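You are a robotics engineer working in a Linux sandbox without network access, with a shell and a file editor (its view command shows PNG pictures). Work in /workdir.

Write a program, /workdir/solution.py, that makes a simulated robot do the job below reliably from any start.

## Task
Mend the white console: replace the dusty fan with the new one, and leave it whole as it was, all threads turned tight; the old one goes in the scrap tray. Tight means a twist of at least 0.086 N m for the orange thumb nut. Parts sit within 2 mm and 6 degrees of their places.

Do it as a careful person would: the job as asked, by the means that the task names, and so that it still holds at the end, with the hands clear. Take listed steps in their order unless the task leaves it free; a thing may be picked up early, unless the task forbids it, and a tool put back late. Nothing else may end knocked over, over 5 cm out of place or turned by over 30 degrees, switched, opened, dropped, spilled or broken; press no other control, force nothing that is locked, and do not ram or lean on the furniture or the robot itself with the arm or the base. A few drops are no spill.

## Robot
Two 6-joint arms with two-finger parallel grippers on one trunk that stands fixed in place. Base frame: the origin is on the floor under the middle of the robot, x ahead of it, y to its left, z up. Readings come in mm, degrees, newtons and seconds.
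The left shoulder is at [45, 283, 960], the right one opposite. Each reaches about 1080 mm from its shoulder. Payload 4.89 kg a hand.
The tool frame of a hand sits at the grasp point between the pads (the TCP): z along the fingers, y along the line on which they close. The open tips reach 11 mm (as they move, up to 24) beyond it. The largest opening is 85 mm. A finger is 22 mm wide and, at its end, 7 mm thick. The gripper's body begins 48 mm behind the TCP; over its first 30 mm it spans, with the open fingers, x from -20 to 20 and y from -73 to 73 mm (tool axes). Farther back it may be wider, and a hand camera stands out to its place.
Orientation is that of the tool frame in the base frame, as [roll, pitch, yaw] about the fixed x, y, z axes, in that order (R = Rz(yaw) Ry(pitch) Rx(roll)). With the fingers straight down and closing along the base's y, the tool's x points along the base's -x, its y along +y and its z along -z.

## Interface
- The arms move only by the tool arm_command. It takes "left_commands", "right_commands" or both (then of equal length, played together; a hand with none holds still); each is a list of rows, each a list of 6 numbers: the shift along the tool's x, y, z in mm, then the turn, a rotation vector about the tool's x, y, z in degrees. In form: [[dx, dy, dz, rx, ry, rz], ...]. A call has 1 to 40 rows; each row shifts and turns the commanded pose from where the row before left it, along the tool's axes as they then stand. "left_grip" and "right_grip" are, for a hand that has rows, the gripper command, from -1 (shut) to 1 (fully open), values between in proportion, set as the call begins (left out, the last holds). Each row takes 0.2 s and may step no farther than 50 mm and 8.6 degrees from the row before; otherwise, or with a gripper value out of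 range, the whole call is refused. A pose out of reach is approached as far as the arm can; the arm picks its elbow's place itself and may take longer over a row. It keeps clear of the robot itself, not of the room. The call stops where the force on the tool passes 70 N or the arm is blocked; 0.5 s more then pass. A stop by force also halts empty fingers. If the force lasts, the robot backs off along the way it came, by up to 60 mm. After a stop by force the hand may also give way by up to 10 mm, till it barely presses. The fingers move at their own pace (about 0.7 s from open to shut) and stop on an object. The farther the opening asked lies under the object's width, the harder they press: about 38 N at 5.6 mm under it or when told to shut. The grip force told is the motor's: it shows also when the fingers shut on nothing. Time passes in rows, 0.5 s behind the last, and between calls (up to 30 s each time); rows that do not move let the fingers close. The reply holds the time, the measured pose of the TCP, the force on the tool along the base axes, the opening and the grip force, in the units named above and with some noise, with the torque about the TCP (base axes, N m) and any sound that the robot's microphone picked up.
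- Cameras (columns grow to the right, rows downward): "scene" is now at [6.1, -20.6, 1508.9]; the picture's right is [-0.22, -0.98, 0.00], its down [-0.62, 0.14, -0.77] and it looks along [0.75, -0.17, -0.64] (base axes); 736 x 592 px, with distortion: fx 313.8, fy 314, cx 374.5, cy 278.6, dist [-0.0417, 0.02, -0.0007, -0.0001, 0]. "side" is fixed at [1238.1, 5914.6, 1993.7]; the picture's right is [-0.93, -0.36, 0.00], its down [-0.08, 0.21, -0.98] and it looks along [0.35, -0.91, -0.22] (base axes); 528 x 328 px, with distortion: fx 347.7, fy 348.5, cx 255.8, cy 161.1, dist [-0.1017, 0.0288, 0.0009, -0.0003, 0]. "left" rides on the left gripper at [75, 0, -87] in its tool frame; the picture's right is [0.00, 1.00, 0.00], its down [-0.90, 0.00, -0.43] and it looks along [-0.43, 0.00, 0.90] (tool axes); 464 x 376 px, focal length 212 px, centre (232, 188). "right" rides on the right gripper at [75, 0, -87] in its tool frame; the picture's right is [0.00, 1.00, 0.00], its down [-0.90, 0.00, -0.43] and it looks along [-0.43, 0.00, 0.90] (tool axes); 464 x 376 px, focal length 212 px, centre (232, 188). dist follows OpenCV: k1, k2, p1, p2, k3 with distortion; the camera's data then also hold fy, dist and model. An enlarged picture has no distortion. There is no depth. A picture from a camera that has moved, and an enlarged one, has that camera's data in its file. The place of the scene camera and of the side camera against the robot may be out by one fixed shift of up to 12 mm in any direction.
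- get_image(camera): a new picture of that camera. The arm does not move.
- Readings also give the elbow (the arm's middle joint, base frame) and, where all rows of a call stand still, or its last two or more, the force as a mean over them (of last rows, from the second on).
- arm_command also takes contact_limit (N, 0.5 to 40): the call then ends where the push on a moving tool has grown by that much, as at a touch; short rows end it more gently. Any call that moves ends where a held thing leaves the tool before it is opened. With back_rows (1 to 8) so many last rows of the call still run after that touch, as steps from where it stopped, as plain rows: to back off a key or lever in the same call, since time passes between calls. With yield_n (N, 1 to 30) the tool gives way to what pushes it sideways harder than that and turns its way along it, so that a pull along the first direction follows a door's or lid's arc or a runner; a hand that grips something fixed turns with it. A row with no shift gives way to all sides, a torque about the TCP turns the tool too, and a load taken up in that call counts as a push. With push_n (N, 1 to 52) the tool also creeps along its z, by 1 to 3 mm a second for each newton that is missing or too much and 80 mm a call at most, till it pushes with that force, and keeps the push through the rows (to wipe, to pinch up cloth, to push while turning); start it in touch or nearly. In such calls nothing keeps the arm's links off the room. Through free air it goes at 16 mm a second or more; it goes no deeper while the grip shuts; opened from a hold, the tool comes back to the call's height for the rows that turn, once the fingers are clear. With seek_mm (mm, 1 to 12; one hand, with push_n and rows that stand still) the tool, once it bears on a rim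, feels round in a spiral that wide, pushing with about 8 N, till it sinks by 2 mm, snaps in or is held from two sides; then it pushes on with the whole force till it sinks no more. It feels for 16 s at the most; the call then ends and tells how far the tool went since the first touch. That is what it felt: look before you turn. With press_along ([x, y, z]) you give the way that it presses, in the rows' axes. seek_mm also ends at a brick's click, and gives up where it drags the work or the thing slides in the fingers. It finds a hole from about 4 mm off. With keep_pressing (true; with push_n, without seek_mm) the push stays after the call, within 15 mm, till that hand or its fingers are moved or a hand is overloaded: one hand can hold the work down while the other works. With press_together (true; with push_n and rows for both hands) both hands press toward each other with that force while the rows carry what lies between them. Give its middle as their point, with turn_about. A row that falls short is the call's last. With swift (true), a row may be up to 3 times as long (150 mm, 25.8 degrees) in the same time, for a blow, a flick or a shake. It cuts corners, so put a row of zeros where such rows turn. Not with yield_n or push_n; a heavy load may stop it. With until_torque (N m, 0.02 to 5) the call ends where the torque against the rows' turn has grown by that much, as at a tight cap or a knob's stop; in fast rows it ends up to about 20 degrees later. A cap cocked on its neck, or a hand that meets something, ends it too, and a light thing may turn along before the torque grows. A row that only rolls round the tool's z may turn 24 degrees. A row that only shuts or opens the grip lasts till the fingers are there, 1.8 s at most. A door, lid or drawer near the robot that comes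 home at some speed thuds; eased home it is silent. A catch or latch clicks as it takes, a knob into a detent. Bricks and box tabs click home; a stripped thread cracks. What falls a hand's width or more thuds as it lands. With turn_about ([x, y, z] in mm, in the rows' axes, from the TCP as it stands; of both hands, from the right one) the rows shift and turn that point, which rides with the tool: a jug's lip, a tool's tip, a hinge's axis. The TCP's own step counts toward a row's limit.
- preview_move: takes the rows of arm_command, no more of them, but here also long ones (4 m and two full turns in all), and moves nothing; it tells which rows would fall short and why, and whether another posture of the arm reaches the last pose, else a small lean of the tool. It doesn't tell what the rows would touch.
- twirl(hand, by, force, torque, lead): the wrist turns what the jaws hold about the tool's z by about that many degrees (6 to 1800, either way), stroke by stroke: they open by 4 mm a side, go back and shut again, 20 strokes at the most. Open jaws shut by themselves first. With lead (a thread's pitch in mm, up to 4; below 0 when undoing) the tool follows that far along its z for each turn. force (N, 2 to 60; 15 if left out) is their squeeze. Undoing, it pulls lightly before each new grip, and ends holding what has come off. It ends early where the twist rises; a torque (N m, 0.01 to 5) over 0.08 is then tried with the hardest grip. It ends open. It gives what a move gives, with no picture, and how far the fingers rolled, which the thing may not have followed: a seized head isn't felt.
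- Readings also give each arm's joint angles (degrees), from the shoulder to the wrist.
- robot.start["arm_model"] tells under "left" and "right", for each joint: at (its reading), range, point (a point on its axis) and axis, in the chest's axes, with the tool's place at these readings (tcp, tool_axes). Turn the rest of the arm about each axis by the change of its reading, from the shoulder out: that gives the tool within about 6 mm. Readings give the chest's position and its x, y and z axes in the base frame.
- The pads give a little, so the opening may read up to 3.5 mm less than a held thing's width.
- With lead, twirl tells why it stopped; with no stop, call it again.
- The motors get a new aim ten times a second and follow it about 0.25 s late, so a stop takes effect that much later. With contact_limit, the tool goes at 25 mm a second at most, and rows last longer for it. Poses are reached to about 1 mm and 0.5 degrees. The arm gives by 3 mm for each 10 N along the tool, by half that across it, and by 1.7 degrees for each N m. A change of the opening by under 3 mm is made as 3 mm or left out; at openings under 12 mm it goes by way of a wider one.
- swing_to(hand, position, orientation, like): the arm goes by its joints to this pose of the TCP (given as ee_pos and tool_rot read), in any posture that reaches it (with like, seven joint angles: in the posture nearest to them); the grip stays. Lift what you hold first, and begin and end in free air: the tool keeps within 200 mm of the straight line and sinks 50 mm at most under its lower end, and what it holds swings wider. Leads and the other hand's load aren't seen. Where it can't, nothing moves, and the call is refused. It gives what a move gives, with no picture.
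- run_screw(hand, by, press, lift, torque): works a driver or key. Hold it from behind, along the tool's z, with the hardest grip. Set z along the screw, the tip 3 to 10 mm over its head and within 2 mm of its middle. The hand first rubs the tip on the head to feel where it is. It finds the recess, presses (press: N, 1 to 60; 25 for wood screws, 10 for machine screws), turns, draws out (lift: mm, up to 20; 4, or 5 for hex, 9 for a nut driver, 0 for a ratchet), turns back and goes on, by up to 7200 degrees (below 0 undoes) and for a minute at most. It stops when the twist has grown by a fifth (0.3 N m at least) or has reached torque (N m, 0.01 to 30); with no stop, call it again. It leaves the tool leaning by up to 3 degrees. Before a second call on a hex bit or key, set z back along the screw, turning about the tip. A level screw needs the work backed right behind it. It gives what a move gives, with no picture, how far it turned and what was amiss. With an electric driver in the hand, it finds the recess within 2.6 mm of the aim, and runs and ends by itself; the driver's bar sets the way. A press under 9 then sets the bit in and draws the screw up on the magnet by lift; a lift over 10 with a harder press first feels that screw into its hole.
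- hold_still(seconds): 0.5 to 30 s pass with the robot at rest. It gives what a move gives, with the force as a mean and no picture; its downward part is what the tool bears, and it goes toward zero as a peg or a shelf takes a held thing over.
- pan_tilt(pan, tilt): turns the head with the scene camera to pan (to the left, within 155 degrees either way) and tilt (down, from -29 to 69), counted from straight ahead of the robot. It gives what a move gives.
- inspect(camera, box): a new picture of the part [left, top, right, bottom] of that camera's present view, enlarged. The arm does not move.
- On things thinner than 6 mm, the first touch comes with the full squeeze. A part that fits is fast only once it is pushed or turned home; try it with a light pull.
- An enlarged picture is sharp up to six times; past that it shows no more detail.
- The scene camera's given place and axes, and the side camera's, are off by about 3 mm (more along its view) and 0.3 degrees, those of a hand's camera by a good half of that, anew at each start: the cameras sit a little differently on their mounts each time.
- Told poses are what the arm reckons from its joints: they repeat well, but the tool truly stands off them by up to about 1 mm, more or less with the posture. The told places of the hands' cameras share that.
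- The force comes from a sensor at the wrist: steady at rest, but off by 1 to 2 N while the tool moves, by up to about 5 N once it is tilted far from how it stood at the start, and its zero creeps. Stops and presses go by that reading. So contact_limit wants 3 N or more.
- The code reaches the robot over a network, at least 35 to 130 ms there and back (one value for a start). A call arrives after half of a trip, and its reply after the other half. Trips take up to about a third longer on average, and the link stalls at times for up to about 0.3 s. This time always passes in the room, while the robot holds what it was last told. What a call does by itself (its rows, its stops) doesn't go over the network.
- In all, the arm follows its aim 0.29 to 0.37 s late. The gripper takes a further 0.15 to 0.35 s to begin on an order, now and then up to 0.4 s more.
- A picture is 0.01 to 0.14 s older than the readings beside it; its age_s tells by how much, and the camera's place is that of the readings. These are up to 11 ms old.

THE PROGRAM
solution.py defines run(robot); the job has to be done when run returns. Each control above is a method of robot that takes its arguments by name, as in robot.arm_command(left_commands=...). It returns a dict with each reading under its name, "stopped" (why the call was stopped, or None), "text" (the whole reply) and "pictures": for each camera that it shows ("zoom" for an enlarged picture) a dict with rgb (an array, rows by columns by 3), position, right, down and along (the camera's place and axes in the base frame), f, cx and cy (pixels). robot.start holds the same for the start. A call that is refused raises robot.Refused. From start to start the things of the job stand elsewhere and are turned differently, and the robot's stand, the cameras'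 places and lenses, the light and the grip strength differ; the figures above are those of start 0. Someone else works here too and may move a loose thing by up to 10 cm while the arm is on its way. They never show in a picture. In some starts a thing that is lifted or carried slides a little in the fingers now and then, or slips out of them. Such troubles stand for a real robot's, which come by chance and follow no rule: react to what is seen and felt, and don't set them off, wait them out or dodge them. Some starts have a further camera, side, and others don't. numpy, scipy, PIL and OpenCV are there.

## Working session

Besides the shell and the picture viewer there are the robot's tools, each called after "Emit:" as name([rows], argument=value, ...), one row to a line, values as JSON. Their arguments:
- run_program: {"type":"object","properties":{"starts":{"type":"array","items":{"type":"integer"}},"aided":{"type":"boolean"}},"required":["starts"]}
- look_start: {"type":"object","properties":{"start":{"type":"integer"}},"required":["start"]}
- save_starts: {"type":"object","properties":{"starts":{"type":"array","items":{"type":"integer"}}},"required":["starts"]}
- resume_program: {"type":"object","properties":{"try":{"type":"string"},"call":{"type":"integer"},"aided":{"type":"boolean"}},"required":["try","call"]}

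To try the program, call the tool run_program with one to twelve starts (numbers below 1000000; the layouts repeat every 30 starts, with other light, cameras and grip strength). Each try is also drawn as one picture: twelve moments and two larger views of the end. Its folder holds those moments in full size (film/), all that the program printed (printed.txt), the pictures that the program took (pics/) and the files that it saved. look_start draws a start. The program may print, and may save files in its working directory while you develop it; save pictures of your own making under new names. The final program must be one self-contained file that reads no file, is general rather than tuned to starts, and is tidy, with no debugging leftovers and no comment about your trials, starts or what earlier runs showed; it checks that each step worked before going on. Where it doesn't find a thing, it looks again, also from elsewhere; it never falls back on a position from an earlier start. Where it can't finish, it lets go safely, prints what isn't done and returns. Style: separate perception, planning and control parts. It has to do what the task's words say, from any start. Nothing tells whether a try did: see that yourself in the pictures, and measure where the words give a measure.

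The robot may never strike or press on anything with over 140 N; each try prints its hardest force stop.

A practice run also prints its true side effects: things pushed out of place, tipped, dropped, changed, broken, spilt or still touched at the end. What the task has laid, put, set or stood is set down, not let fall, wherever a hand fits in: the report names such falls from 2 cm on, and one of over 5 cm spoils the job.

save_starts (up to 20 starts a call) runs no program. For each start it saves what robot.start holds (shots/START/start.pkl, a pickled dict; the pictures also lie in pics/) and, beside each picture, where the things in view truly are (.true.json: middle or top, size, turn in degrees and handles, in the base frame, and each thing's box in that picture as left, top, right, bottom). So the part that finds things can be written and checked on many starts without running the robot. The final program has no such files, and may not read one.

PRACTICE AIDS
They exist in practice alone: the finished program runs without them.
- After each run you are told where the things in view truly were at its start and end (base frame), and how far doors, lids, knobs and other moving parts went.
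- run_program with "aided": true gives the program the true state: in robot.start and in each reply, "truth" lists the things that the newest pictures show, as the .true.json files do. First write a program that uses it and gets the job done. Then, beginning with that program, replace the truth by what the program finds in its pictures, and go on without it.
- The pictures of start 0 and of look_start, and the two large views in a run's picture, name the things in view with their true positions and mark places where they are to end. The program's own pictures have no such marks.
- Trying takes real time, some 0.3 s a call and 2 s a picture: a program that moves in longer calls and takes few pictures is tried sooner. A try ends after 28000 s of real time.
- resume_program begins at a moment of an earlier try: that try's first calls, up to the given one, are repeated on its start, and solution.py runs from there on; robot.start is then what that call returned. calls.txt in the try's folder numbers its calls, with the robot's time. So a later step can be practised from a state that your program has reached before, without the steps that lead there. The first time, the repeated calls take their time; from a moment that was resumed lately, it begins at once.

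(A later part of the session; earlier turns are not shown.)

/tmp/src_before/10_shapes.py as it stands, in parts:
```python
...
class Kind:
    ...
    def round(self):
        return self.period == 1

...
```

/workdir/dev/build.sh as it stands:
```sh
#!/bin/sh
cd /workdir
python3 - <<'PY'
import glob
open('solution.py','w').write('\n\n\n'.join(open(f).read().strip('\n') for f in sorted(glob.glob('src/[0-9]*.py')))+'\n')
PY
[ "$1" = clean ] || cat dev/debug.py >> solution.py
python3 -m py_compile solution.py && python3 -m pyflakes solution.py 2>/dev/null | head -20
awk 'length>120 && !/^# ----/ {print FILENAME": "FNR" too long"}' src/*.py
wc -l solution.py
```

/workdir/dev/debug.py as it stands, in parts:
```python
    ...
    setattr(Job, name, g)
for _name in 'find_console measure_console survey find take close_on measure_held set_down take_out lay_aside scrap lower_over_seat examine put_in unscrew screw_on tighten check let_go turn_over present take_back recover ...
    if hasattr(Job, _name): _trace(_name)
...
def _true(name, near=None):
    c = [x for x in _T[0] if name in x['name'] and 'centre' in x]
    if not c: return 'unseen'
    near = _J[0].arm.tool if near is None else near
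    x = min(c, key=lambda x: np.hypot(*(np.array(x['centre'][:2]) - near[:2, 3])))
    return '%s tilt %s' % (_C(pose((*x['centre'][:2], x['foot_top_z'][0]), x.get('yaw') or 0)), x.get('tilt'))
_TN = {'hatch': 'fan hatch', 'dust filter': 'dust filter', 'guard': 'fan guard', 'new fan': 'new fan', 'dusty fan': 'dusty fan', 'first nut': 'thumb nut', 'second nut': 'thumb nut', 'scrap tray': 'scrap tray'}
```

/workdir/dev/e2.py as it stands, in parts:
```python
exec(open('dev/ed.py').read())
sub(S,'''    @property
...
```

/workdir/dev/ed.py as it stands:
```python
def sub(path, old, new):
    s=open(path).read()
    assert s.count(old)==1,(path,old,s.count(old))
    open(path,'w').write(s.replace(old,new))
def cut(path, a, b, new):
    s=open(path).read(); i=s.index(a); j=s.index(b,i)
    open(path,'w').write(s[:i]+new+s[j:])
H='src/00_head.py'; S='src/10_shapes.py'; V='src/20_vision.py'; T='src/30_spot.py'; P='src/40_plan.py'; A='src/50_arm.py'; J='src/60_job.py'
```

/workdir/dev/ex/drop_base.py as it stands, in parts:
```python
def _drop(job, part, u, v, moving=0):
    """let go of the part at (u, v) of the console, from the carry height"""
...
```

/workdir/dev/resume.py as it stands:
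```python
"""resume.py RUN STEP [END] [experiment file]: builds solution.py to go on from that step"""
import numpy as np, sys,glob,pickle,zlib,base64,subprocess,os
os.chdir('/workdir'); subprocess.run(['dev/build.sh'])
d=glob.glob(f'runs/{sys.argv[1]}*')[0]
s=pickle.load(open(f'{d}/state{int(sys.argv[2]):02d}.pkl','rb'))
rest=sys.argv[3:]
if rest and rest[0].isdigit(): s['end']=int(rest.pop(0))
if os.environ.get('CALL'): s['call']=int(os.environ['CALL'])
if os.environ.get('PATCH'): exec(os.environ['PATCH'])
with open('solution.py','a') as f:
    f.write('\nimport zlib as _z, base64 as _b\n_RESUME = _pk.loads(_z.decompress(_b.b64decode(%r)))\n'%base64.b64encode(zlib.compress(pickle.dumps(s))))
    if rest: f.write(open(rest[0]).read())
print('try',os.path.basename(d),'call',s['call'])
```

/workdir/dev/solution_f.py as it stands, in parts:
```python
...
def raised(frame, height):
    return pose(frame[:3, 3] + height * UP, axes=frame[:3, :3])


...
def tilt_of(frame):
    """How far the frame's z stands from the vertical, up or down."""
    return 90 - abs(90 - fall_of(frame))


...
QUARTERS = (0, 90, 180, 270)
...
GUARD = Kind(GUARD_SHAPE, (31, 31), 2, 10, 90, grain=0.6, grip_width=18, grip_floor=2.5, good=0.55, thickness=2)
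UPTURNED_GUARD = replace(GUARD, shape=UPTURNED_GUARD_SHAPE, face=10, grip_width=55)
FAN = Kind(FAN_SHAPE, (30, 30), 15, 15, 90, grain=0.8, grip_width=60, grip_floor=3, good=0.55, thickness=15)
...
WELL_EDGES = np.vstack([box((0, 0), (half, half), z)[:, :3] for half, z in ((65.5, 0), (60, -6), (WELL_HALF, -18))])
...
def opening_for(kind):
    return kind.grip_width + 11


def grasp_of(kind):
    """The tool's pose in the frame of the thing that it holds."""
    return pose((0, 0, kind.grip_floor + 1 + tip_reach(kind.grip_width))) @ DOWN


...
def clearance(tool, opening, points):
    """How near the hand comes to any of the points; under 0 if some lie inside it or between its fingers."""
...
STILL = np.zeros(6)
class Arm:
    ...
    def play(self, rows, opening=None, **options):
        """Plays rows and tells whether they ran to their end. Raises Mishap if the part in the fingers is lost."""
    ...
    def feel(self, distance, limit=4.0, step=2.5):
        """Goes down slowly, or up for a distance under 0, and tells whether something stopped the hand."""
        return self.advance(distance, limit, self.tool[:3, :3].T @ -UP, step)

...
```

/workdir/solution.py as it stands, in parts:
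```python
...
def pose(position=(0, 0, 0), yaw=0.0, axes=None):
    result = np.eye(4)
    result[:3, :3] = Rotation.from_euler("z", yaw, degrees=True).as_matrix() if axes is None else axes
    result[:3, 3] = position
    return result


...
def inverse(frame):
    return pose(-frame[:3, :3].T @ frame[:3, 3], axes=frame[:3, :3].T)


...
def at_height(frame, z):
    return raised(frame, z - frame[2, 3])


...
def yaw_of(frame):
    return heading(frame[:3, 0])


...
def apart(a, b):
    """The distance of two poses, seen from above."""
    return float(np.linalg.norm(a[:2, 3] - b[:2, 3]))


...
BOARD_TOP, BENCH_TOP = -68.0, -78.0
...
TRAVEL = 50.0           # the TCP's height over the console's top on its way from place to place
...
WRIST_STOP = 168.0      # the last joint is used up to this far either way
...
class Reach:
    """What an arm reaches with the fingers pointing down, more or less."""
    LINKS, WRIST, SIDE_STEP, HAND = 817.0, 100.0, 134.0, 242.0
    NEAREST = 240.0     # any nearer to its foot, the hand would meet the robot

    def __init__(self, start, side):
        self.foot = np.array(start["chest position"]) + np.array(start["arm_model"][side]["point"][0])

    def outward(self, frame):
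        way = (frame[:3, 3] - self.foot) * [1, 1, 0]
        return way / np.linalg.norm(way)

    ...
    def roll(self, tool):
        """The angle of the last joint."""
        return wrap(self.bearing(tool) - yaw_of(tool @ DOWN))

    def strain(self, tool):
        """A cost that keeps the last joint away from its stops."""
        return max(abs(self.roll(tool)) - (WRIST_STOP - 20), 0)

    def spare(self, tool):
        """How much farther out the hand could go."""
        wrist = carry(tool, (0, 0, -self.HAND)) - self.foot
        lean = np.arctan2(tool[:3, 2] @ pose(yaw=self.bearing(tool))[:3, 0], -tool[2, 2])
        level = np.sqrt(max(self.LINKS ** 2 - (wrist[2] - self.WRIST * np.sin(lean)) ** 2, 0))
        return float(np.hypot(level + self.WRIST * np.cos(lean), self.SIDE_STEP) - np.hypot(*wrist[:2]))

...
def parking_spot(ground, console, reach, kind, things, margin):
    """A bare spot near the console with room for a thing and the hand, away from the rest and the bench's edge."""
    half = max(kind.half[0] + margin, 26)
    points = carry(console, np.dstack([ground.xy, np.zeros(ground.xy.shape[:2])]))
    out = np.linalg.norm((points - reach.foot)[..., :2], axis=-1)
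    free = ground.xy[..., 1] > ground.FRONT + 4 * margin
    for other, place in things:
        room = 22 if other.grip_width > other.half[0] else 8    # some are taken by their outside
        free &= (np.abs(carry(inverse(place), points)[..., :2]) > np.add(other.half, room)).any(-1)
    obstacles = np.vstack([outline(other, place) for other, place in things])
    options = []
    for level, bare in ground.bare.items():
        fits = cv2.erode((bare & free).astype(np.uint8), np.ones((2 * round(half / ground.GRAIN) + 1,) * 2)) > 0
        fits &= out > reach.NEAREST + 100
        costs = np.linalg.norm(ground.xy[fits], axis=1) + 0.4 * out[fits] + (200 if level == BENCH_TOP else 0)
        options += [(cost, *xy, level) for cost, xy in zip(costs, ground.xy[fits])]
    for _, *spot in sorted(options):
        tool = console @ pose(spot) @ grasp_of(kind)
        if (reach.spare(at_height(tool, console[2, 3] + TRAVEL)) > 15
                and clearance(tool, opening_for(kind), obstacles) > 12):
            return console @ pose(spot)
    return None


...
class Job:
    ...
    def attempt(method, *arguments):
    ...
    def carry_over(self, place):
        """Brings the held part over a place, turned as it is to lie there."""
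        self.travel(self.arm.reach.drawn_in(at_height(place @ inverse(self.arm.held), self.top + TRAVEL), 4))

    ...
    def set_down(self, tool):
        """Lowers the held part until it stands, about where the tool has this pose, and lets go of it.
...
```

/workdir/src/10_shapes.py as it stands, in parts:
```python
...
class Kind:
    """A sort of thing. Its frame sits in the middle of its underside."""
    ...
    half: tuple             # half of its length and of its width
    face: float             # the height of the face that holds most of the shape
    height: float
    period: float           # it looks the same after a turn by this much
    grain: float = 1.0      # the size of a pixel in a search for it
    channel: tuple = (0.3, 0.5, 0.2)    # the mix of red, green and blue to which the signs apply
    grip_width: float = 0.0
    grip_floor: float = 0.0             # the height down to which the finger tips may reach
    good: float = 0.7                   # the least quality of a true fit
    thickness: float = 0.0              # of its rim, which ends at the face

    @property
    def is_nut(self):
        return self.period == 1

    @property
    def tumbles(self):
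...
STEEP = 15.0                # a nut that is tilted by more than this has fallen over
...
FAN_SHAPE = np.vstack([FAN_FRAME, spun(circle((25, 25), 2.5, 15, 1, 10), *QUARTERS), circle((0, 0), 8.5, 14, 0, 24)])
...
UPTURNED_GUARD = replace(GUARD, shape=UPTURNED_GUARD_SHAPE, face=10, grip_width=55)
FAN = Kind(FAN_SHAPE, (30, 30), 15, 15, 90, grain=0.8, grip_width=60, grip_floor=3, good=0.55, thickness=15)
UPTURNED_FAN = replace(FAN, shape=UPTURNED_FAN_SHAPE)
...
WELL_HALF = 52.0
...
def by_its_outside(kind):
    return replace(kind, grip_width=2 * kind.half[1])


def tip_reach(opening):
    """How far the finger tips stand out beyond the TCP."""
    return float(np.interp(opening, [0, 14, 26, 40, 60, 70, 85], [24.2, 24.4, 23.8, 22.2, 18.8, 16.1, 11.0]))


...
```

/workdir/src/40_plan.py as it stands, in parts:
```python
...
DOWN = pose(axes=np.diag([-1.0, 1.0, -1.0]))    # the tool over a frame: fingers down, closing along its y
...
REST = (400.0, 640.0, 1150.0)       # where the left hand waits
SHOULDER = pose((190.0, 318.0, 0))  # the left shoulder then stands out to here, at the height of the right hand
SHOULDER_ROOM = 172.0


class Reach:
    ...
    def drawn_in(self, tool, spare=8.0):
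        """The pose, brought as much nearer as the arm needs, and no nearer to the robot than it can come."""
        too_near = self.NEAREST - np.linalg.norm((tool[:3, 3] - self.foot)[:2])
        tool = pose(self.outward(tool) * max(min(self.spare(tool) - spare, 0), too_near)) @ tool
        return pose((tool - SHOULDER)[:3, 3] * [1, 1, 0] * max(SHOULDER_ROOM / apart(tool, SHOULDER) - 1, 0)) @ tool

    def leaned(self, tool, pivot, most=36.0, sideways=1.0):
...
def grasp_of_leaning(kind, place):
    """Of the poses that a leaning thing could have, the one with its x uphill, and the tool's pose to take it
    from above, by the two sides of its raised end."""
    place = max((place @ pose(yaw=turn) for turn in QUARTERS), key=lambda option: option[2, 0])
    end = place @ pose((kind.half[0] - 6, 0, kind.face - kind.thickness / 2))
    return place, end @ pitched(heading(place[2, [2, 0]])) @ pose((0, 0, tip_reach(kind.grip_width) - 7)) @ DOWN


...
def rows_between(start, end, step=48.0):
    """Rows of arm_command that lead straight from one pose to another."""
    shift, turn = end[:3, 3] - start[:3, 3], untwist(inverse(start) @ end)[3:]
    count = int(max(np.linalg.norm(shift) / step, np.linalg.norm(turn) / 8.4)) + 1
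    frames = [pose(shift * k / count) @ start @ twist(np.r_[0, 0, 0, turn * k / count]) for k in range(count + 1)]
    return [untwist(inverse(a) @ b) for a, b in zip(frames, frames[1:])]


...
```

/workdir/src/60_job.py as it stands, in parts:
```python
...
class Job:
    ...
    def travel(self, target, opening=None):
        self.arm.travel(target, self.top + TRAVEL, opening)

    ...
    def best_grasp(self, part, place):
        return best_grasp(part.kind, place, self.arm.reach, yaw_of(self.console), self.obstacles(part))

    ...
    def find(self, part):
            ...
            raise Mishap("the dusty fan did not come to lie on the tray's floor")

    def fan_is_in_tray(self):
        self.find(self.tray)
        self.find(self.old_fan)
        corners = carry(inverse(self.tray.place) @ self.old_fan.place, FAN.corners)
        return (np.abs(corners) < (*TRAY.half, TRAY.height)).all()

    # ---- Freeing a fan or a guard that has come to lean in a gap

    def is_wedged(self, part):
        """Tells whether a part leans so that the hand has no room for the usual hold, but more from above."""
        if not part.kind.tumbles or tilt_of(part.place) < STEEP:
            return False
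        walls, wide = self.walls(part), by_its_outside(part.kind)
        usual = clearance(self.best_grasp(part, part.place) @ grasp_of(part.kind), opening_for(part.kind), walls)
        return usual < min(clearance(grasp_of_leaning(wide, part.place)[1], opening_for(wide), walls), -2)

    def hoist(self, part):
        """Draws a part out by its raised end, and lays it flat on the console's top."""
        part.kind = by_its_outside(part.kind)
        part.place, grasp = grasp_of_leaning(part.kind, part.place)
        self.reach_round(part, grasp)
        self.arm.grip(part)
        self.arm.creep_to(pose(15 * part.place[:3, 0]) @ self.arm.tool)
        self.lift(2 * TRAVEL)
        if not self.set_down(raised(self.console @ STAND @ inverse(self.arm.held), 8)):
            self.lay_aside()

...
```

```bash
cd /workdir && cat > dev/e3.py <<'E'
exec(open('dev/ed.py').read())
sub(P,'''SHOULDER = pose((190.0, 318.0, 0))  # the left shoulder then stands out to here, at the height of the right hand
SHOULDER_ROOM = 172.0
''','''SHOULDER = pose((190, 318, 0))      # the left shoulder then stands out to here, at the right hand's height
SHOULDER_ROOM = 105.0               # the hand and its camera have to stay this far from it
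''')
sub(P,'''    LINKS, WRIST, SIDE_STEP, HAND = 817.0, 100.0, 134.0, 242.0
''','''    LINKS, WRIST, SIDE_STEP, HAND, CAMERA = 817.0, 100.0, 134.0, 242.0, 75.0
''')
sub(P,'''        """A cost that keeps the last joint away from its stops."""
        return max(abs(self.roll(tool)) - (WRIST_STOP - 20), 0)
''','''        """A cost that keeps the last joint away from its stops, and the camera away from the left shoulder."""
        camera = tool @ pose((self.CAMERA, 0, 0))
        return max(abs(self.roll(tool)) - (WRIST_STOP - 20), 0) + max(SHOULDER_ROOM - apart(camera, SHOULDER), 0)
''')
sub(P,'''        return pose((tool - SHOULDER)[:3, 3] * [1, 1, 0] * max(SHOULDER_ROOM / apart(tool, SHOULDER) - 1, 0)) @ tool
''','''        too_near = max((SHOULDER_ROOM + self.CAMERA) / apart(tool, SHOULDER) - 1, 0)
        return pose(too_near * (tool - SHOULDER)[:3, 3] * [1, 1, 0]) @ tool
''')
sub(P,'''        if (reach.spare(at_height(tool, console[2, 3] + TRAVEL)) > 15
                and clearance''','''        if (reach.spare(at_height(tool, console[2, 3] + TRAVEL)) > 15
                and apart(tool, SHOULDER) > SHOULDER_ROOM + reach.CAMERA
                and clearance''')
E
python3 dev/e3.py && cat > dev/ex/shoulder.py <<'E'

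def _EXPERIMENT(job):
    job.attempt(job.find_console); job.attempt(job.survey)
    job.attempt(job.take, job.hatch)
    spot = pose((311, 291, job.top + BENCH_TOP), yaw_of(job.console) + 180)
    job.carry_over(spot); print(job.set_down(spot @ inverse(job.arm.held)))
    print('laid', _true('fan hatch'))
    job.hatch.place = pose((384, 321, job.top + BENCH_TOP), yaw_of(job.console))
    job.attempt(job.put_in, job.hatch)
    print('in', _true('fan hatch'))
E
dev/build.sh && cat dev/ex/shoulder.py >> solution.py
```

```text
2058 solution.py
```

Emit:
run_program(starts=[115], aided=true)

```text
start 115: the program ran to its end; ended at 137 s after 74 calls; force stops 0; side effects: none; picture: runs/073_start115/film.png
truly, at the start (base frame, mm): new fan middle [473.0, 152.0, 757.0], turned -66.0 degrees; fan hatch middle [711.0, 32.0, 821.0], turned -45.0 degrees; scrap top [626.0, 251.0, 754.0], turned -45.0 degrees; white console middle [711.0, 32.0, 784.0], turned -45.0 degrees; scrap tray middle [626.0, 251.0, 762.0], turned -45.0 degrees; yellow small plug middle [534.0, 394.0, 749.0], turned 135.0 degrees; blue flat plug middle [512.0, 426.0, 749.0], turned 135.0 degrees; purple small plug middle [478.0, 445.0, 749.0], turned 135.0 degrees; red flat plug middle [457.0, 478.0, 749.0], turned 135.0 degrees; console work board middle [732.0, 53.0, 749.0], turned -45.0 degrees; green small plug middle [423.0, 498.0, 749.0], turned 135.0 degrees; yellow lead middle [633.0, 494.0, 747.0]
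truly, at the end (base frame, mm): new fan middle [473.0, 152.0, 757.0], turned -66.0 degrees; fan hatch middle [711.0, 32.0, 821.0], turned 135.0 degrees; scrap top [626.0, 251.0, 754.0], turned -45.0 degrees; white console middle [711.0, 32.0, 784.0], turned -45.0 degrees; console work board middle [732.0, 53.0, 749.0], turned -45.0 degrees; scrap tray middle [626.0, 251.0, 762.0], turned -45.0 degrees; console leaflet middle [1005.0, 215.0, 873.0], turned -36.0 degrees; green lead middle [523.0, 598.0, 747.0]; green small plug middle [423.0, 498.0, 749.0], turned 135.0 degrees; red flat plug middle [457.0, 478.0, 749.0], turned 135.0 degrees; red lead middle [559.0, 580.0, 747.0]
True
laid [-462.09  -94.4   -77.84] y-179.95 t0.06 tilt 0
in [-0.22  0.29 -6.06] y-179.95 t0.05 tilt 0
The new fan is in, the console is closed, and the dusty fan lies in the scrap tray.
time 137.0 calls 74 views 16
```

```bash
cd /workdir && cp dev/solution_f.py solution.py; grep -v "TRUE" runs/073_start115/log.txt | cut -c1-260 | awk '/^set_down/{f=1} f' | head -70
```

```text
set_down  t58 #31
  #32 t60  n4 {} [-465.94  -99.79  -16.03] y179.95 t0.09 j-75 F [0.0, -0.1, -0.5] Tz 0.0 w 14.1 41.6 
  #33 t66  n37 {'_limit': 4.0} [-465.74  -98.9   -46.73] y179.95 t0.09 j-75 F [-0.6, -0.2, 0.5] Tz 0.03 w 14.1 41.6 stopped in row 28 touch
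  #34 t67  n1 {'t_grip': -0.41} [-465.74  -98.9   -46.73] y179.95 t0.09 j-75 F [-0.3, 0.0, 0.1] Tz 0.01 w 24.9 0.0 
  #35 t68  n3 {} [-419.23  -70.27  -16.38] y179.95 t0.06 j-79 F [-0.2, 0.0, 0.1] Tz -0.01 w 24.9 0.2 
put_in hatch t68 #35
take hatch t68 #35
find hatch t68 #35
examine hatch t68 #35
  #36 t70  n3 {} [-419.48  -69.64   50.02] y179.95 t0.09 j-79 F [0.1, 0.0, 0.0] Tz -0.01 w 24.9 0.0 
  #37 t72  n8 {} [-419.55  -69.57   49.92] y-0.35 t0.06 j102 F [0.2, 0.0, -0.2] Tz 0.0 w 24.9 0.2 
  #38 t74  n4 {'t_grip': 1.0} [-360.33  -26.95   50.06] y0.25 t0.15 j96 F [-0.1, -0.1, 0.3] Tz 0.0 w 85.1 0.1 
  #39 view 8 zoom
  #40 t76  n4 {'t_grip': 1.0} [-436.91  -27.23   50.49] y0.25 t0.15 j102 F [-0.1, -0.2, 0.0] Tz 0.0 w 85.1 0.0 
  #41 view 9 zoom
    fit v8 HATCH [-448.59  -21.77  -74.59] y0.56 t2.59 vs guess [-12.61   5.43   3.17   2.62  -0.38   0.57] q [0.42, 0.42, 0.42, 0.42] seen 0.82 0.9s
    fit v9 HATCH [-450.97  -22.71  -78.84] y0.54 t0.91 vs guess [-14.99   4.49  -1.09  -0.8   -0.35   0.54] q [0.43, 0.43, 0.42, 0.4] seen 0.91 0.9s
examine hatch t76 #41
  #42 t80  n8 {} [-436.48  -27.23   50.59] y179.95 t0.36 j-78 F [-0.1, -0.1, 0.0] Tz 0.0 w 85.1 0.1 
  #43 t82  n4 {'t_grip': 1.0} [-499.86   -1.12   49.7 ] y179.95 t0.37 j-74 F [0.1, -0.1, 0.1] Tz 0.01 w 85.1 0.0 
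  #44 view 10 zoom
  #45 t83  n4 {'t_grip': 1.0} [-435.71  -27.44   50.79] y179.95 t0.15 j-78 F [-0.2, 0.6, 0.1] Tz 0.0 w 85.1 0.0 
  #46 view 11 zoom
    fit v10 HATCH [-455.64  -22.43  -77.67] y-179.52 t0.21 vs guess [19.65 -4.77  0.09 -0.22 -0.08  0.48] q [0.44, 0.41, 0.41, 0.41] seen 0.88 0.9s
    fit v11 HATCH [-456.81  -21.5   -72.55] y-179.43 t4.17 vs guess [20.83 -5.7   5.21 -4.2   0.43  0.59] q [0.47, 0.46, 0.43, 0.43] seen 0.90 0.9s
  #47 t88  n8 {} [-435.78  -27.37   50.79] y-0.15 t0.23 j102 F [-0.5, 0.4, 0.0] Tz 0.0 w 85.1 0.1 
  #48 t90  n5 {'t_grip': 1.0} [-435.3   -27.28  160.69] y0.05 t0.27 j102 F [-0.2, -0.1, -0.3] Tz -0.02 w 85.1 0.1 
  #49 view 12
    fit v12 HATCH [-461.57  -94.27  -77.4 ] y0.45 t0.38 vs guess [  7.7  -64.9    0.3    0.33   0.23   0.45] q [1.0, 1.0, 0.92, 0.92] seen 0.91 3.8s
examine hatch t90 #49
  #50 t97  n8 {} [-435.44  -27.13  160.59] y-179.25 t0.45 j-79 F [0.0, -0.1, 0.2] Tz 0.0 w 85.1 0.1 
  #51 t99  n5 {'t_grip': 1.0} [-492.65   -4.09   49.8 ] y-179.95 t0.17 j-75 F [-0.1, -0.3, -0.6] Tz 0.0 w 85.1 0.0 
  #52 view 13 zoom
  #53 t100  n4 {'t_grip': 1.0} [-420.54  -67.31   50.42] y-179.45 t0.17 j-79 F [0.1, 0.1, -0.2] Tz 0.0 w 85.1 0.0 
  #54 view 14 zoom
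    fit v13 HATCH [-462.25  -94.41  -78.08] y-179.51 t0.15 vs guess [ 0.68  0.14 -0.39  0.09 -0.01  0.03] q [0.95, 0.95, 0.88, 0.88] seen 0.91 0.9s
    fit v14 HATCH [-462.11  -94.31  -77.6 ] y-179.52 t0.04 vs guess [ 0.53  0.04  0.09 -0.05  0.06  0.03] q [0.99, 0.99, 0.99, 0.99] seen 0.91 0.9s
close_on hatch t100 #54
  #55 t104  n3 {'t_grip': -0.41} [-420.61  -66.39   50.42] y-179.45 t0.43 j-79 F [-0.2, 0.4, 0.2] Tz 0.0 w 25.3 0.0 
  #56 t110  n24 {'_limit': 6} [-461.    -92.87  -31.94] y-179.45 t0.40 j-76 F [0.2, -0.1, -0.2] Tz 0.02 w 25.3 0.1 
  #57 t111  n3 {} [-461.43  -93.72  -31.94] y-179.25 t0.40 j-76 F [-0.3, 0.0, -0.1] Tz 0.0 w 25.3 0.0 
  #58 t113  n6 {'_limit': 6} [-461.29  -93.59  -46.34] y-179.25 t0.45 j-76 F [-0.1, 0.0, -0.1] Tz 0.02 w 25.3 0.1 
  #59 t114  n1 {'t_grip': -0.64} [-461.36  -93.66  -46.34] y-179.25 t0.45 j-76 F [-0.1, -0.1, 0.0] Tz 0.02 w 15.2 0.0 
  #60 t116  n1 {'t_grip': -1.0} [-461.29  -93.59  -46.24] y-179.25 t0.45 j-76 F [-0.2, 0.0, 0.0] Tz 0.02 w 14.1 41.7 
    held [  1.03   0.     0.04  -0.63  -0.   180.  ]
  #61 t118  n7 {'_limit': 40.0} [-461.21  -93.79  -29.54] y-179.25 t0.37 j-76 F [0.0, -0.1, -1.0] Tz -0.01 w 14.1 41.9 
  #62 t119  n3 {} [-421.11  -67.17   49.52] y-179.25 t0.45 j-79 F [0.1, -0.3, -0.6] Tz -0.01 w 14.1 41.6 
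lower_over_seat hatch t119 #62
  #63 t122  n11 {} [ 1.05 -1.54 50.36] y179.95 t0.47 j-110 F [-0.4, -0.1, -0.6] Tz -0.01 w 14.1 41.9 
  #64 view 15
measure_held  t122 #64
    fit v15 HATCH [ 0.55 -1.46 18.82] y-0.12 t0.24 vs guess [-0.27  0.08  0.15 -0.26  0.08 -0.07] q [0.9, 0.9, 0.9, 0.9] seen 0.57 0.5s
    held [  1.29  -0.08   0.2   -0.75  -0.41 179.93]
    fit v15 CONSOLE [-0.1  -0.11 -0.06] y0.01 t0.05 vs guess [-0.1  -0.11 -0.06  0.    0.05  0.01] q [0.95, 0.91, 0.87, 0.87] seen 0.48 0.1s
  #65 t124  n2 {} [ 0.69 -0.02 38.32] y179.94 t0.52 j-110 F [-0.1, 0.2, -0.7] Tz 0.01 w 14.1 41.7 
  #66 t126  n8 {'_limit': 4.0} [ 0.34 -0.1  26.92] y179.94 t0.52 j-110 F [0.4, -0.3, 0.8] Tz 0.01 w 14.1 42.0 stopped in row 7 touch
  #67 t128  n6 {'_limit': 25} [ 0.55 -0.31 25.42] y-179.96 t0.42 j-110 F [-3.8, -1.5, 1.5] Tz 0.05 w 14.1 42.2 stopped in row 6 touch heard: snap
  #68 t129  n1 {'t_grip': -0.48} [ 0.55 -0.31 25.42] y-179.96 t0.42 j-110 F [0.2, 0.1, 0.2] Tz 0.01 w 22.0 0.0 
  #69 t130  n2 {} [ 0.47  0.21 50.62] y-179.96 t0.44 j-110 F [0.1, 0.2, -0.3] Tz 0.0 w 22.0 0.0 
  #70 t132  n8 {} [ 0.54  0.14 50.52] y-0.36 t0.26 j70 F [-0.1, -0.3, -0.1] Tz -0.01 w 22.0 0.0 
  #71 t134  n3 {'t_grip': 1.0} [ 0.69  0.13 49.42] y0.34 t0.26 j70 F [0.1, 0.2, -0.4] Tz 0.0 w 85.1 0.1 
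  #72 view 16
    fit v16 CONSOLE [-0.06 -0.06 -0.02] y-0.02 t0.01 vs guess [-0.06 -0.06 -0.02 -0.01 -0.01 -0.02] q [1.0, 0.84, 0.83, 0.79] seen 0.89 0.1s
    fit v16 HATCH [ 0.02 -0.01 -6.05] y-0.04 t0.10 vs guess [ 0.02 -0.01 -0.05  0.03  0.1  -0.04] q [1.0, 0.25, 0.21] seen 0.91 0.1s
let_go  t134 #72
  #73 t135  n1 {'t_grip': 1.0} [ 0.76  0.19 49.44] y0.35 t0.26 j70 F [0.1, 0.2, -0.4] Tz -0.01 w 85.1 0.1 
  #74 t137  n5 {} [ -0.39   0.59 200.24] y0.35 t0.26 j70 F [0.0, -0.1, -0.1] Tz -0.01 w 85.1 0.0 
```

```bash
cd /workdir && { cat dev/ex/drop_base.py; cat <<'E'

def _EXPERIMENT(job):
    def case(part, *a):
        try: _drop(job, part, *a)
        except Unfinished as e:
            print('    FAILED', e, _true(_TN[part.name])); return False
        return True
    job.attempt(job.take, job.guard); print('guard back', _t[0], _calls[0], _n[0])
    for a in [(-19, 0), (20, -20)]:
        if not case(job.guard, *a): return
    job.attempt(job.lay_aside)
    for a in [(18, -18), (-20, 0), (17, 17), (0, 28)]:
        if not case(job.new_fan, *a): return
    job.attempt(job.put_in, job.new_fan)
E
} > dev/ex/wedge.py; CALL=217 python3 dev/resume.py x119 9 dev/ex/wedge.py
```

```text
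2058 solution.py
try x119 call 217
```

Emit:
resume_program(try="069_start119", call=217, aided=true)

```text
start 119: the program ran to its end; ended at 790 s after 169 calls; force stops 0; side effects: none; picture: runs/074_start119/film.png
truly, at the start (base frame, mm): new fan middle [585.0, -8.0, 757.0], turned 140.0 degrees; fan hatch middle [781.0, -110.0, 821.0], turned -45.0 degrees; scrap top [697.0, 110.0, 754.0], turned -45.0 degrees; yellow small plug middle [604.0, 252.0, 749.0], turned 135.0 degrees; blue flat plug middle [583.0, 285.0, 749.0], turned 135.0 degrees; purple small plug middle [549.0, 304.0, 749.0], turned 135.0 degrees; red flat plug middle [528.0, 337.0, 749.0], turned 135.0 degrees; scrap tray middle [697.0, 110.0, 762.0], turned -45.0 degrees; white console middle [781.0, -110.0, 784.0], turned -45.0 degrees; green small plug middle [494.0, 357.0, 749.0], turned 135.0 degrees; yellow lead middle [704.0, 352.0, 747.0]; purple lead middle [648.0, 404.0, 747.0]; blue lead middle [684.0, 386.0, 747.0]; lead mat middle [653.0, 408.0, 742.0], turned -45.0 degrees; console work board middle [803.0, -88.0, 749.0], turned -45.0 degrees; red lead middle [629.0, 438.0, 747.0]
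truly, at the end (base frame, mm): new fan middle [782.0, -135.0, 783.0], turned 137.0 degrees; fan guard middle [604.0, -17.0, 755.0], turned -135.0 degrees; dust filter middle [416.0, 130.0, 747.0], turned -45.0 degrees; orange thumb nut middle [518.0, 34.0, 755.0], turned -67.0 degrees; orange thumb nut middle [555.0, 78.0, 755.0], turned -71.0 degrees; fan hatch middle [937.0, -315.0, 759.0], turned -45.0 degrees; dusty fan middle [696.0, 111.0, 761.0], turned -45.0 degrees; scrap top [697.0, 110.0, 754.0], turned -45.0 degrees; white console middle [781.0, -109.0, 784.0], turned -45.0 degrees; console work board middle [803.0, -88.0, 749.0], turned -45.0 degrees; scrap tray middle [697.0, 110.0, 762.0], turned -45.0 degrees; console leaflet middle [1079.0, 75.0, 873.0], turned -53.0 degrees
guard back 576.0 271 7
DROP guard -19 0 0 -> [-32.94   2.51 -45.79] y-90.15 t0.08 tilt 37
    back in 34s, 16 calls, views 8-12 True [  0.24  -0.43   1.32   0.17  -0.   179.75] [-30.07   4.01  23.21] y-90.15 t0.08 tilt 0
DROP guard 20 -20 0 -> [ 20.04 -20.94 -26.78] y-90.15 t0.08 tilt 0
    back in 29s, 15 calls, views 13-17 True [ 1.2  -0.39  0.23 -0.07 -0.52  0.05] [ 19.36 -20.16  22.22] y-90.15 t0.08 tilt 0
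DROP new fan 18 -18 0 -> [ 19.   -18.39 -41.82] y-178.14 t0.10 tilt 0
Setback: something is in the way of the fingers at the new fan.
Setback: something is in the way of the fingers at the new fan.
Setback: something is in the way of the fingers at the new fan.
Setback: something is in the way of the fingers at the new fan.
Setback: something is in the way of the fingers at the new fan.
Setback: something is in the way of the fingers at the new fan.
Setback: something is in the way of the fingers at the new fan.
    FAILED something is in the way of the fingers at the new fan [ 19.   -18.39 -41.82] y-178.14 t0.10 tilt 0
The new fan is in, the console is closed, and the dusty fan lies in the scrap tray.
time 790.0 calls 386 views 37
```

```bash
cd /workdir; cp dev/solution_f.py solution.py; grep -v "TRUE\|^    fit\|^  #" runs/074_start119/log.txt | cut -c1-160 | head -150
```

```text
take guard t0 #217
find guard t0 #217
examine guard t466 #219
hoist guard t474 #223
set_down  t498 #231
find guard t512 #235
examine guard t512 #235
close_on guard t518 #240
    held [  0.52   0.    -0.22  -0.16  -0.   180.  ]
turn_over guard t533 #247
present guard t533 #247
measure_held  t537 #249
    held [ 0.7  -0.41 -0.18  0.09 -0.55  0.11]
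take_back guard t557 #259
take guard t576 #271
DROP guard -19 0 [-32.94   2.51 -45.79] y-90.15 t0.08 tilt 37
take guard t585 #276
find guard t585 #276
examine guard t587 #278
close_on guard t599 #283
    held [  0.25   0.     0.84   0.15  -0.   180.  ]
measure_held  t619 #291
    held [  0.24  -0.43   1.32   0.17  -0.   179.75]
take guard t619 #292
DROP guard 20 -20 [ 20.04 -20.94 -26.78] y-90.15 t0.08 tilt 0
take guard t625 #296
find guard t625 #296
examine guard t630 #299
close_on guard t638 #303
    held [ 0.83  0.    0.13 -0.   -0.4   0.  ]
measure_held  t654 #310
    held [ 1.2  -0.39  0.23 -0.07 -0.52  0.05]
lay_aside  t654 #311
survey  t654 #311
    [('guard', '[-192.  -60.  -68.] y-0.00 t0.00')] [-214.72   92.95  -64.  ] y0.40 t1.56 [  0.   0. -42.] y-0.00 t0.00
measure_held  t659 #314
    held [ 1.22 -0.42  0.12 -0.08 -0.71  0.13]
set_down  t659 #315
take new fan t670 #319
close_on new fan t674 #323
    held [-0.65  0.   -0.13  0.   -0.3  -0.  ]
DROP new fan 18 -18 [ 19.   -18.39 -41.82] y-178.14 t0.10 tilt 0
take new fan t695 #334
find new fan t695 #334
examine new fan t696 #336
close_on new fan t706 #340
!! close_on Mishap something is in the way of the fingers at the new fan
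!! take Mishap something is in the way of the fingers at the new fan
take new fan t714 #342
find new fan t714 #342
examine new fan t714 #342
close_on new fan t718 #347
!! close_on Mishap something is in the way of the fingers at the new fan
!! take Mishap something is in the way of the fingers at the new fan
take new fan t726 #349
find new fan t726 #349
examine new fan t726 #349
close_on new fan t730 #354
!! close_on Mishap something is in the way of the fingers at the new fan
!! take Mishap something is in the way of the fingers at the new fan
take new fan t738 #356
find new fan t738 #356
examine new fan t738 #356
close_on new fan t743 #361
!! close_on Mishap something is in the way of the fingers at the new fan
!! take Mishap something is in the way of the fingers at the new fan
take new fan t751 #363
find new fan t751 #363
examine new fan t751 #363
close_on new fan t755 #368
!! close_on Mishap something is in the way of the fingers at the new fan
!! take Mishap something is in the way of the fingers at the new fan
take new fan t762 #370
find new fan t762 #370
examine new fan t762 #370
close_on new fan t767 #375
!! close_on Mishap something is in the way of the fingers at the new fan
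!! take Mishap something is in the way of the fingers at the new fan
take new fan t775 #377
find new fan t775 #377
examine new fan t775 #377
close_on new fan t779 #382
!! close_on Mishap something is in the way of the fingers at the new fan
!! take Mishap something is in the way of the fingers at the new fan
let_go  t787 #384
```

```bash
cd /workdir && { cat dev/ex/drop_base.py; cat <<'E'

ATTEMPTS = 3
def _EXPERIMENT(job):
    def case(part, *a):
        try: _drop(job, part, *a)
        except Unfinished as e:
            print('    FAILED', e, _true(_TN[part.name])); return False
        return True
    job.attempt(job.pick_up, job.guard); job.attempt(job.lay_aside)
    for a in [(17, 17), (-8, -14), (0, 28), (-20, 0)]:
        if not case(job.new_fan, *a): return
    job.attempt(job.put_in, job.new_fan)
E
} > dev/ex/wedge2.py; CALL=217 python3 dev/resume.py x119 9 dev/ex/wedge2.py
```

```text
2058 solution.py
try x119 call 217
```

Emit:
resume_program(try="069_start119", call=217, aided=true)

```text
start 119: the program ran to its end; ended at 743 s after 138 calls; force stops 0; side effects: none; picture: runs/075_start119/film.png
truly, at the start (base frame, mm): new fan middle [585.0, -8.0, 757.0], turned 140.0 degrees; fan hatch middle [781.0, -110.0, 821.0], turned -45.0 degrees; scrap top [697.0, 110.0, 754.0], turned -45.0 degrees; yellow small plug middle [604.0, 252.0, 749.0], turned 135.0 degrees; blue flat plug middle [583.0, 285.0, 749.0], turned 135.0 degrees; purple small plug middle [549.0, 304.0, 749.0], turned 135.0 degrees; red flat plug middle [528.0, 337.0, 749.0], turned 135.0 degrees; scrap tray middle [697.0, 110.0, 762.0], turned -45.0 degrees; white console middle [781.0, -110.0, 784.0], turned -45.0 degrees; green small plug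 middle [494.0, 357.0, 749.0], turned 135.0 degrees; yellow lead middle [704.0, 352.0, 747.0]; purple lead middle [648.0, 404.0, 747.0]; blue lead middle [684.0, 386.0, 747.0]; lead mat middle [653.0, 408.0, 742.0], turned -45.0 degrees; console work board middle [803.0, -88.0, 749.0], turned -45.0 degrees; red lead middle [629.0, 438.0, 747.0]
truly, at the end (base frame, mm): new fan middle [780.0, -85.0, 783.0], turned -63.0 degrees; fan guard middle [603.0, -17.0, 755.0], turned -134.0 degrees; dust filter middle [416.0, 130.0, 747.0], turned -45.0 degrees; orange thumb nut middle [518.0, 34.0, 755.0], turned -67.0 degrees; orange thumb nut middle [555.0, 78.0, 755.0], turned -71.0 degrees; fan hatch middle [937.0, -315.0, 759.0], turned -45.0 degrees; dusty fan middle [696.0, 111.0, 761.0], turned -45.0 degrees; scrap top [697.0, 110.0, 754.0], turned -45.0 degrees; white console middle [781.0, -109.0, 784.0], turned -45.0 degrees; console work board middle [803.0, -88.0, 749.0], turned -45.0 degrees; scrap tray middle [697.0, 110.0, 762.0], turned -45.0 degrees; console leaflet middle [1079.0, 75.0, 873.0], turned -53.0 degrees
DROP new fan 17 17 0 -> [ -3.41   8.45 -41.88] y-175.16 t0.12 tilt 25
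    back in 32s, 16 calls, views 10-14 True [  -0.44   -0.38   -0.34    0.33    0.38 -179.78] [ 0.23  9.25 27.12] y-175.16 t0.12 tilt 1
DROP new fan -8 -14 0 -> [ -0.64 -12.78 -41.85] y-179.16 t0.12 tilt 28
    back in 69s, 33 calls, views 15-21 True [   1.05   -0.4    -0.      0.05    0.04 -179.78] [-96.65   0.34  38.27] y179.84 t0.12 tilt 0
DROP new fan 0 28 0 -> [-17.53  15.56 -41.87] y-18.16 t0.12 tilt 0
Setback: something is in the way of the fingers at the new fan.
Setback: something is in the way of the fingers at the new fan.
Setback: something is in the way of the fingers at the new fan.
    FAILED something is in the way of the fingers at the new fan [-17.53  15.56 -41.87] y-18.16 t0.12 tilt 0
The new fan is in, the console is closed, and the dusty fan lies in the scrap tray.
time 743.1 calls 355 views 29
```

```bash
cd /workdir; cp dev/solution_f.py solution.py; grep -v "TRUE\|^    fit\|^  #" runs/075_start119/log.txt | cut -c1-160 | awk '/^DROP/{f=1} f' | head -90
```

```text
DROP new fan 17 17 [ -3.41   8.45 -41.88] y-175.16 t0.12 tilt 25
take new fan t577 #272
find new fan t577 #272
examine new fan t579 #274
close_on new fan t588 #278
    held [ -0.06   0.    -0.25  -0.21  -0.   180.  ]
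measure_held  t610 #287
    held [  -0.44   -0.38   -0.34    0.33    0.38 -179.78]
take new fan t610 #288
DROP new fan -8 -14 [ -0.64 -12.78 -41.85] y-179.16 t0.12 tilt 28
take new fan t615 #292
find new fan t615 #292
examine new fan t619 #295
hoist new fan t629 #299
set_down  t650 #308
find new fan t662 #312
examine new fan t662 #312
close_on new fan t668 #317
    held [   0.81    0.     -0.69   -0.16    0.   -180.  ]
measure_held  t684 #324
    held [   1.05   -0.4    -0.      0.05    0.04 -179.78]
take new fan t684 #325
DROP new fan 0 28 [-17.53  15.56 -41.87] y-18.16 t0.12 tilt 0
take new fan t693 #330
find new fan t693 #330
examine new fan t697 #333
close_on new fan t707 #337
!! close_on Mishap something is in the way of the fingers at the new fan
!! take Mishap something is in the way of the fingers at the new fan
take new fan t715 #339
find new fan t715 #339
examine new fan t715 #339
close_on new fan t719 #344
!! close_on Mishap something is in the way of the fingers at the new fan
!! take Mishap something is in the way of the fingers at the new fan
take new fan t727 #346
find new fan t727 #346
examine new fan t727 #346
close_on new fan t732 #351
!! close_on Mishap something is in the way of the fingers at the new fan
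!! take Mishap something is in the way of the fingers at the new fan
let_go  t740 #353
```

```bash
cd /workdir && md5sum solution.py dev/solution_f.py && cp -r src dev/src_bak_g && cat > dev/t21.py <<'E'
exec(open('dev/tv.py').read())
walls=WELL_EDGES
for kind,z in ((FAN,-42),(FAN,-18),(UPTURNED_GUARD,-27),(UPTURNED_GUARD,-42),(GUARD,-27),(GUARD,-42)):
    print(kind.grip_width,z,[ (o,round(max(clearance(pose((o,-o,z),t)@grasp_of(kind),opening_for(kind),walls) for t in QUARTERS),1)) for o in (0,2,4,6,8,10,12,15,19,21)])
print(max(clearance(pose((-17.5,15.6,-42),t-18)@grasp_of(FAN),opening_for(FAN),walls) for t in QUARTERS))
E
python3 dev/t21.py; grep -A8 "^close_on new fan t707" runs/075_start119/log.txt | cut -c1-200; sed -n '/def pick_up/,/def close_on/p' src/60_job.py
```

```text
f078dba6869840c56b6d2467062bade2  solution.py
f078dba6869840c56b6d2467062bade2  dev/solution_f.py
60 -42 [(0, 1.5), (2, -0.5), (4, -2.5), (6, -3.0), (8, -4.0), (10, -4.0), (12, -4.0), (15, -6.5), (19, -10.3), (21, -11.3)]
60 -18 [(0, 11.0), (2, 9.6), (4, 8.4), (6, 7.5), (8, 7.1), (10, 5.9), (12, 4.3), (15, 1.5), (19, -2.5), (21, -4.5)]
55 -27 [(0, 11.0), (2, 9.0), (4, 7.0), (6, 5.0), (8, 3.0), (10, 1.0), (12, -1.0), (15, -3.0), (19, -3.0), (21, -3.5)]
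55 -42 [(0, 1.4), (2, 1.0), (4, 0.0), (6, -2.0), (8, -4.0), (10, -3.5), (12, -5.0), (15, -5.0), (19, -8.0), (21, -10.0)]
18 -27 [(0, 22.2), (2, 21.2), (4, 20.5), (6, 18.9), (8, 17.2), (10, 15.5), (12, 14.0), (15, 11.9), (19, 9.9), (21, 8.5)]
18 -42 [(0, 11.6), (2, 9.9), (4, 8.2), (6, 6.6), (8, 5.2), (10, 4.4), (12, 4.2), (15, 4.2), (19, 0.5), (21, -0.8)]
-6.228411183722926
close_on new fan t707 #337
  #338 t711  n3 {'t_grip': 0.67} [-17.05  15.34  50.13] y-17.46 t0.20 j78 F [0.6, -0.2, 0.0] Tz -0.01 w 70.7 0.1 
  #339 t715  n14 {'_limit': 6} [-17.18  15.34   4.43] y-17.86 t0.31 j78 F [0.3, -0.6, 1.8] Tz -0.03 w 70.7 0.6 stopped in row 14 touch
!! close_on Mishap something is in the way of the fingers at the new fan
!! take Mishap something is in the way of the fingers at the new fan
take new fan t715 #339
find new fan t715 #339
examine new fan t715 #339
  #340 t716  n2 {} [-16.76  15.9   50.03] y-17.86 t0.21 j78 F [0.8, -0.4, -0.6] Tz -0.01 w 70.7 0.0 
    def pick_up(self, part):
        """Takes hold of a part and lifts it clear, wherever it is."""
        if not (part.seated and self.sight_in_console(part)):
            part.seated = False
            self.find(part)
            if part.kind.is_nut:
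                self.recover(part)
            elif self.is_wedged(part):
                self.hoist(part)
                self.find(part)
            part.seated = self.is_at_seat(part)
        if part.seated and part.kind.is_nut:
            self.unscrew(part)
        else:
            self.close_on(part)
        self.lift()
        if tilt_of(self.arm.tool @ self.arm.held) > 3:
            self.carry_over(levelled(self.arm.tool @ self.arm.held))

    def lift(self, height=TRAVEL):
        """Draws the held part gently out of what it sits in, and then up to a height over the console's top."""
        part = self.arm.load
        if self.arm.feel(-part.rim - 0.4 * part.push, limit=1.6 * part.push):
            self.arm.release()
            raise Mishap(f"the {part.name} is stuck")
        part.seated = False
        height = max(self.top + height, self.arm.tool[2, 3] + 10)
        self.arm.move(self.arm.reach.drawn_in(at_height(self.arm.tool, height), 4))

    def reach_round(self, part, grasp):
        """Brings the open fingers down on both sides of a part."""
        above = grasp @ approach_of(part.kind)
        height = max(self.top + TRAVEL + tilt_of(above) / 2, above[2, 3] + 8)
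        self.travel(self.arm.reach.drawn_in(at_height(above, height), 4), opening_for(part.kind))
        if self.arm.creep_to(above):
            self.arm.settle(above, 0.45 if part.kind.is_nut else 1.0)
            self.arm.advance((inverse(self.arm.tool) @ grasp)[2, 3], limit=6)
        if (inverse(self.arm.tool) @ grasp)[2, 3] > 2.5:
            raise Mishap(f"something is in the way of the fingers at the {part.name}")

    def close_on(self, part):
```

```bash
cd /workdir && cat > dev/e4.py <<'E'
exec(open('dev/ed.py').read())
sub(S,'''    good: float = 0.7 ''','''    grip_slack: float = 2.5             # how far short of that they may stop
    good: float = 0.7 ''')
sub(S,'''FAN = Kind(FAN_SHAPE, (30, 30), 15, 15, 90, grain=0.8, grip_width=60, grip_floor=3, good=0.55, thickness=15)''',
'''FAN = Kind(FAN_SHAPE, (30, 30), 15, 15, 90, grain=0.8, grip_width=60, grip_floor=3, grip_slack=6, good=0.55,
           thickness=15)''')
sub(J,'''@ grasp)[2, 3] > 2.5:''','''@ grasp)[2, 3] > part.kind.grip_slack:''')
sub(J,'''            elif self.is_wedged(part):
                self.hoist(part)
                self.find(part)
''','''            elif part.kind.tumbles and self.free(part):
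                self.find(part)
''')
cut(J,'''    # ---- Freeing a fan or a guard that has come''','''    def hoist(self''','''    # ---- Freeing a fan or a guard that has fallen into a gap or a corner

    def free(self, part):
        """Moves a part where the hand has no room for the usual hold on it, and tells whether it did."""
        walls, wide = self.walls(part), by_its_outside(part.kind)
        room = clearance(self.best_grasp(part, part.place) @ grasp_of(part.kind), opening_for(part.kind), walls)
        leans = tilt_of(part.place) > STEEP
        if leans and room < min(clearance(grasp_of_leaning(wide, part.place)[1], opening_for(wide), walls), -2):
            self.hoist(part)
        elif not leans and room < -2 and apart(part.place, self.console) < WELL_HALF:
            self.slide(part)
        else:
            return False
        return True

    def slide(self, part):
        """Presses lightly on a part that lies in a corner of the console, and draws it toward the middle."""
        tool = pose(part.place[:3, 3], yaw_of(self.console)) @ pose((0, 0, part.kind.height + tip_reach(0))) @ DOWN
        self.travel(raised(tool, 10), 0)
        if self.arm.feel(16):
            way = pose((self.console - tool)[:3, 3] * [0.85, 0.85, 0])
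            self.arm.play([STILL] * 3 + rows_between(self.arm.tool, way @ self.arm.tool, 1.5), push_n=6)

''')
E
python3 dev/e4.py; sed -n '/Freeing a fan/,/Turning over a part/p' src/60_job.py; sed -i "s/stand_up hoist'/stand_up hoist slide'/" dev/debug.py
{ cat dev/ex/drop_base.py; cat <<'E'

ATTEMPTS = 3
def _EXPERIMENT(job):
    def case(part, *a):
        try: _drop(job, part, *a)
        except Unfinished as e:
            print('    FAILED', e, _true(_TN[part.name])); return False
        return True
    job.attempt(job.pick_up, job.guard); job.attempt(job.lay_aside)
    for a in [(18, -18), (0, 28), (-20, 12)]:
        if not case(job.new_fan, *a): return
    job.attempt(job.put_in, job.new_fan)
E
} > dev/ex/wedge3.py; CALL=217 python3 dev/resume.py x119 9 dev/ex/wedge3.py
```

```text
    # ---- Freeing a fan or a guard that has fallen into a gap or a corner

    def free(self, part):
        """Moves a part where the hand has no room for the usual hold on it, and tells whether it did."""
        walls, wide = self.walls(part), by_its_outside(part.kind)
        room = clearance(self.best_grasp(part, part.place) @ grasp_of(part.kind), opening_for(part.kind), walls)
        leans = tilt_of(part.place) > STEEP
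        if leans and room < min(clearance(grasp_of_leaning(wide, part.place)[1], opening_for(wide), walls), -2):
            self.hoist(part)
        elif not leans and room < -2 and apart(part.place, self.console) < WELL_HALF:
            self.slide(part)
        else:
            return False
        return True

    def slide(self, part):
        """Presses lightly on a part that lies in a corner of the console, and draws it toward the middle."""
        tool = pose(part.place[:3, 3], yaw_of(self.console)) @ pose((0, 0, part.kind.height + tip_reach(0))) @ DOWN
        self.travel(raised(tool, 10), 0)
        if self.arm.feel(16):
            way = pose((self.console - tool)[:3, 3] * [0.85, 0.85, 0])
            self.arm.play([STILL] * 3 + rows_between(self.arm.tool, way @ self.arm.tool, 1.5), push_n=6)

    def hoist(self, part):
        """Draws a part out by its raised end, and lays it flat on the console's top."""
        part.kind = by_its_outside(part.kind)
        part.place, grasp = grasp_of_leaning(part.kind, part.place)
        self.reach_round(part, grasp)
        self.arm.grip(part)
        self.arm.creep_to(pose(15 * part.place[:3, 0]) @ self.arm.tool)
        self.lift(2 * TRAVEL)
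        if not self.set_down(raised(self.console @ STAND @ inverse(self.arm.held), 8)):
            self.lay_aside()

    # ---- Turning over a part that has landed upside down
2072 solution.py
try x119 call 217
```

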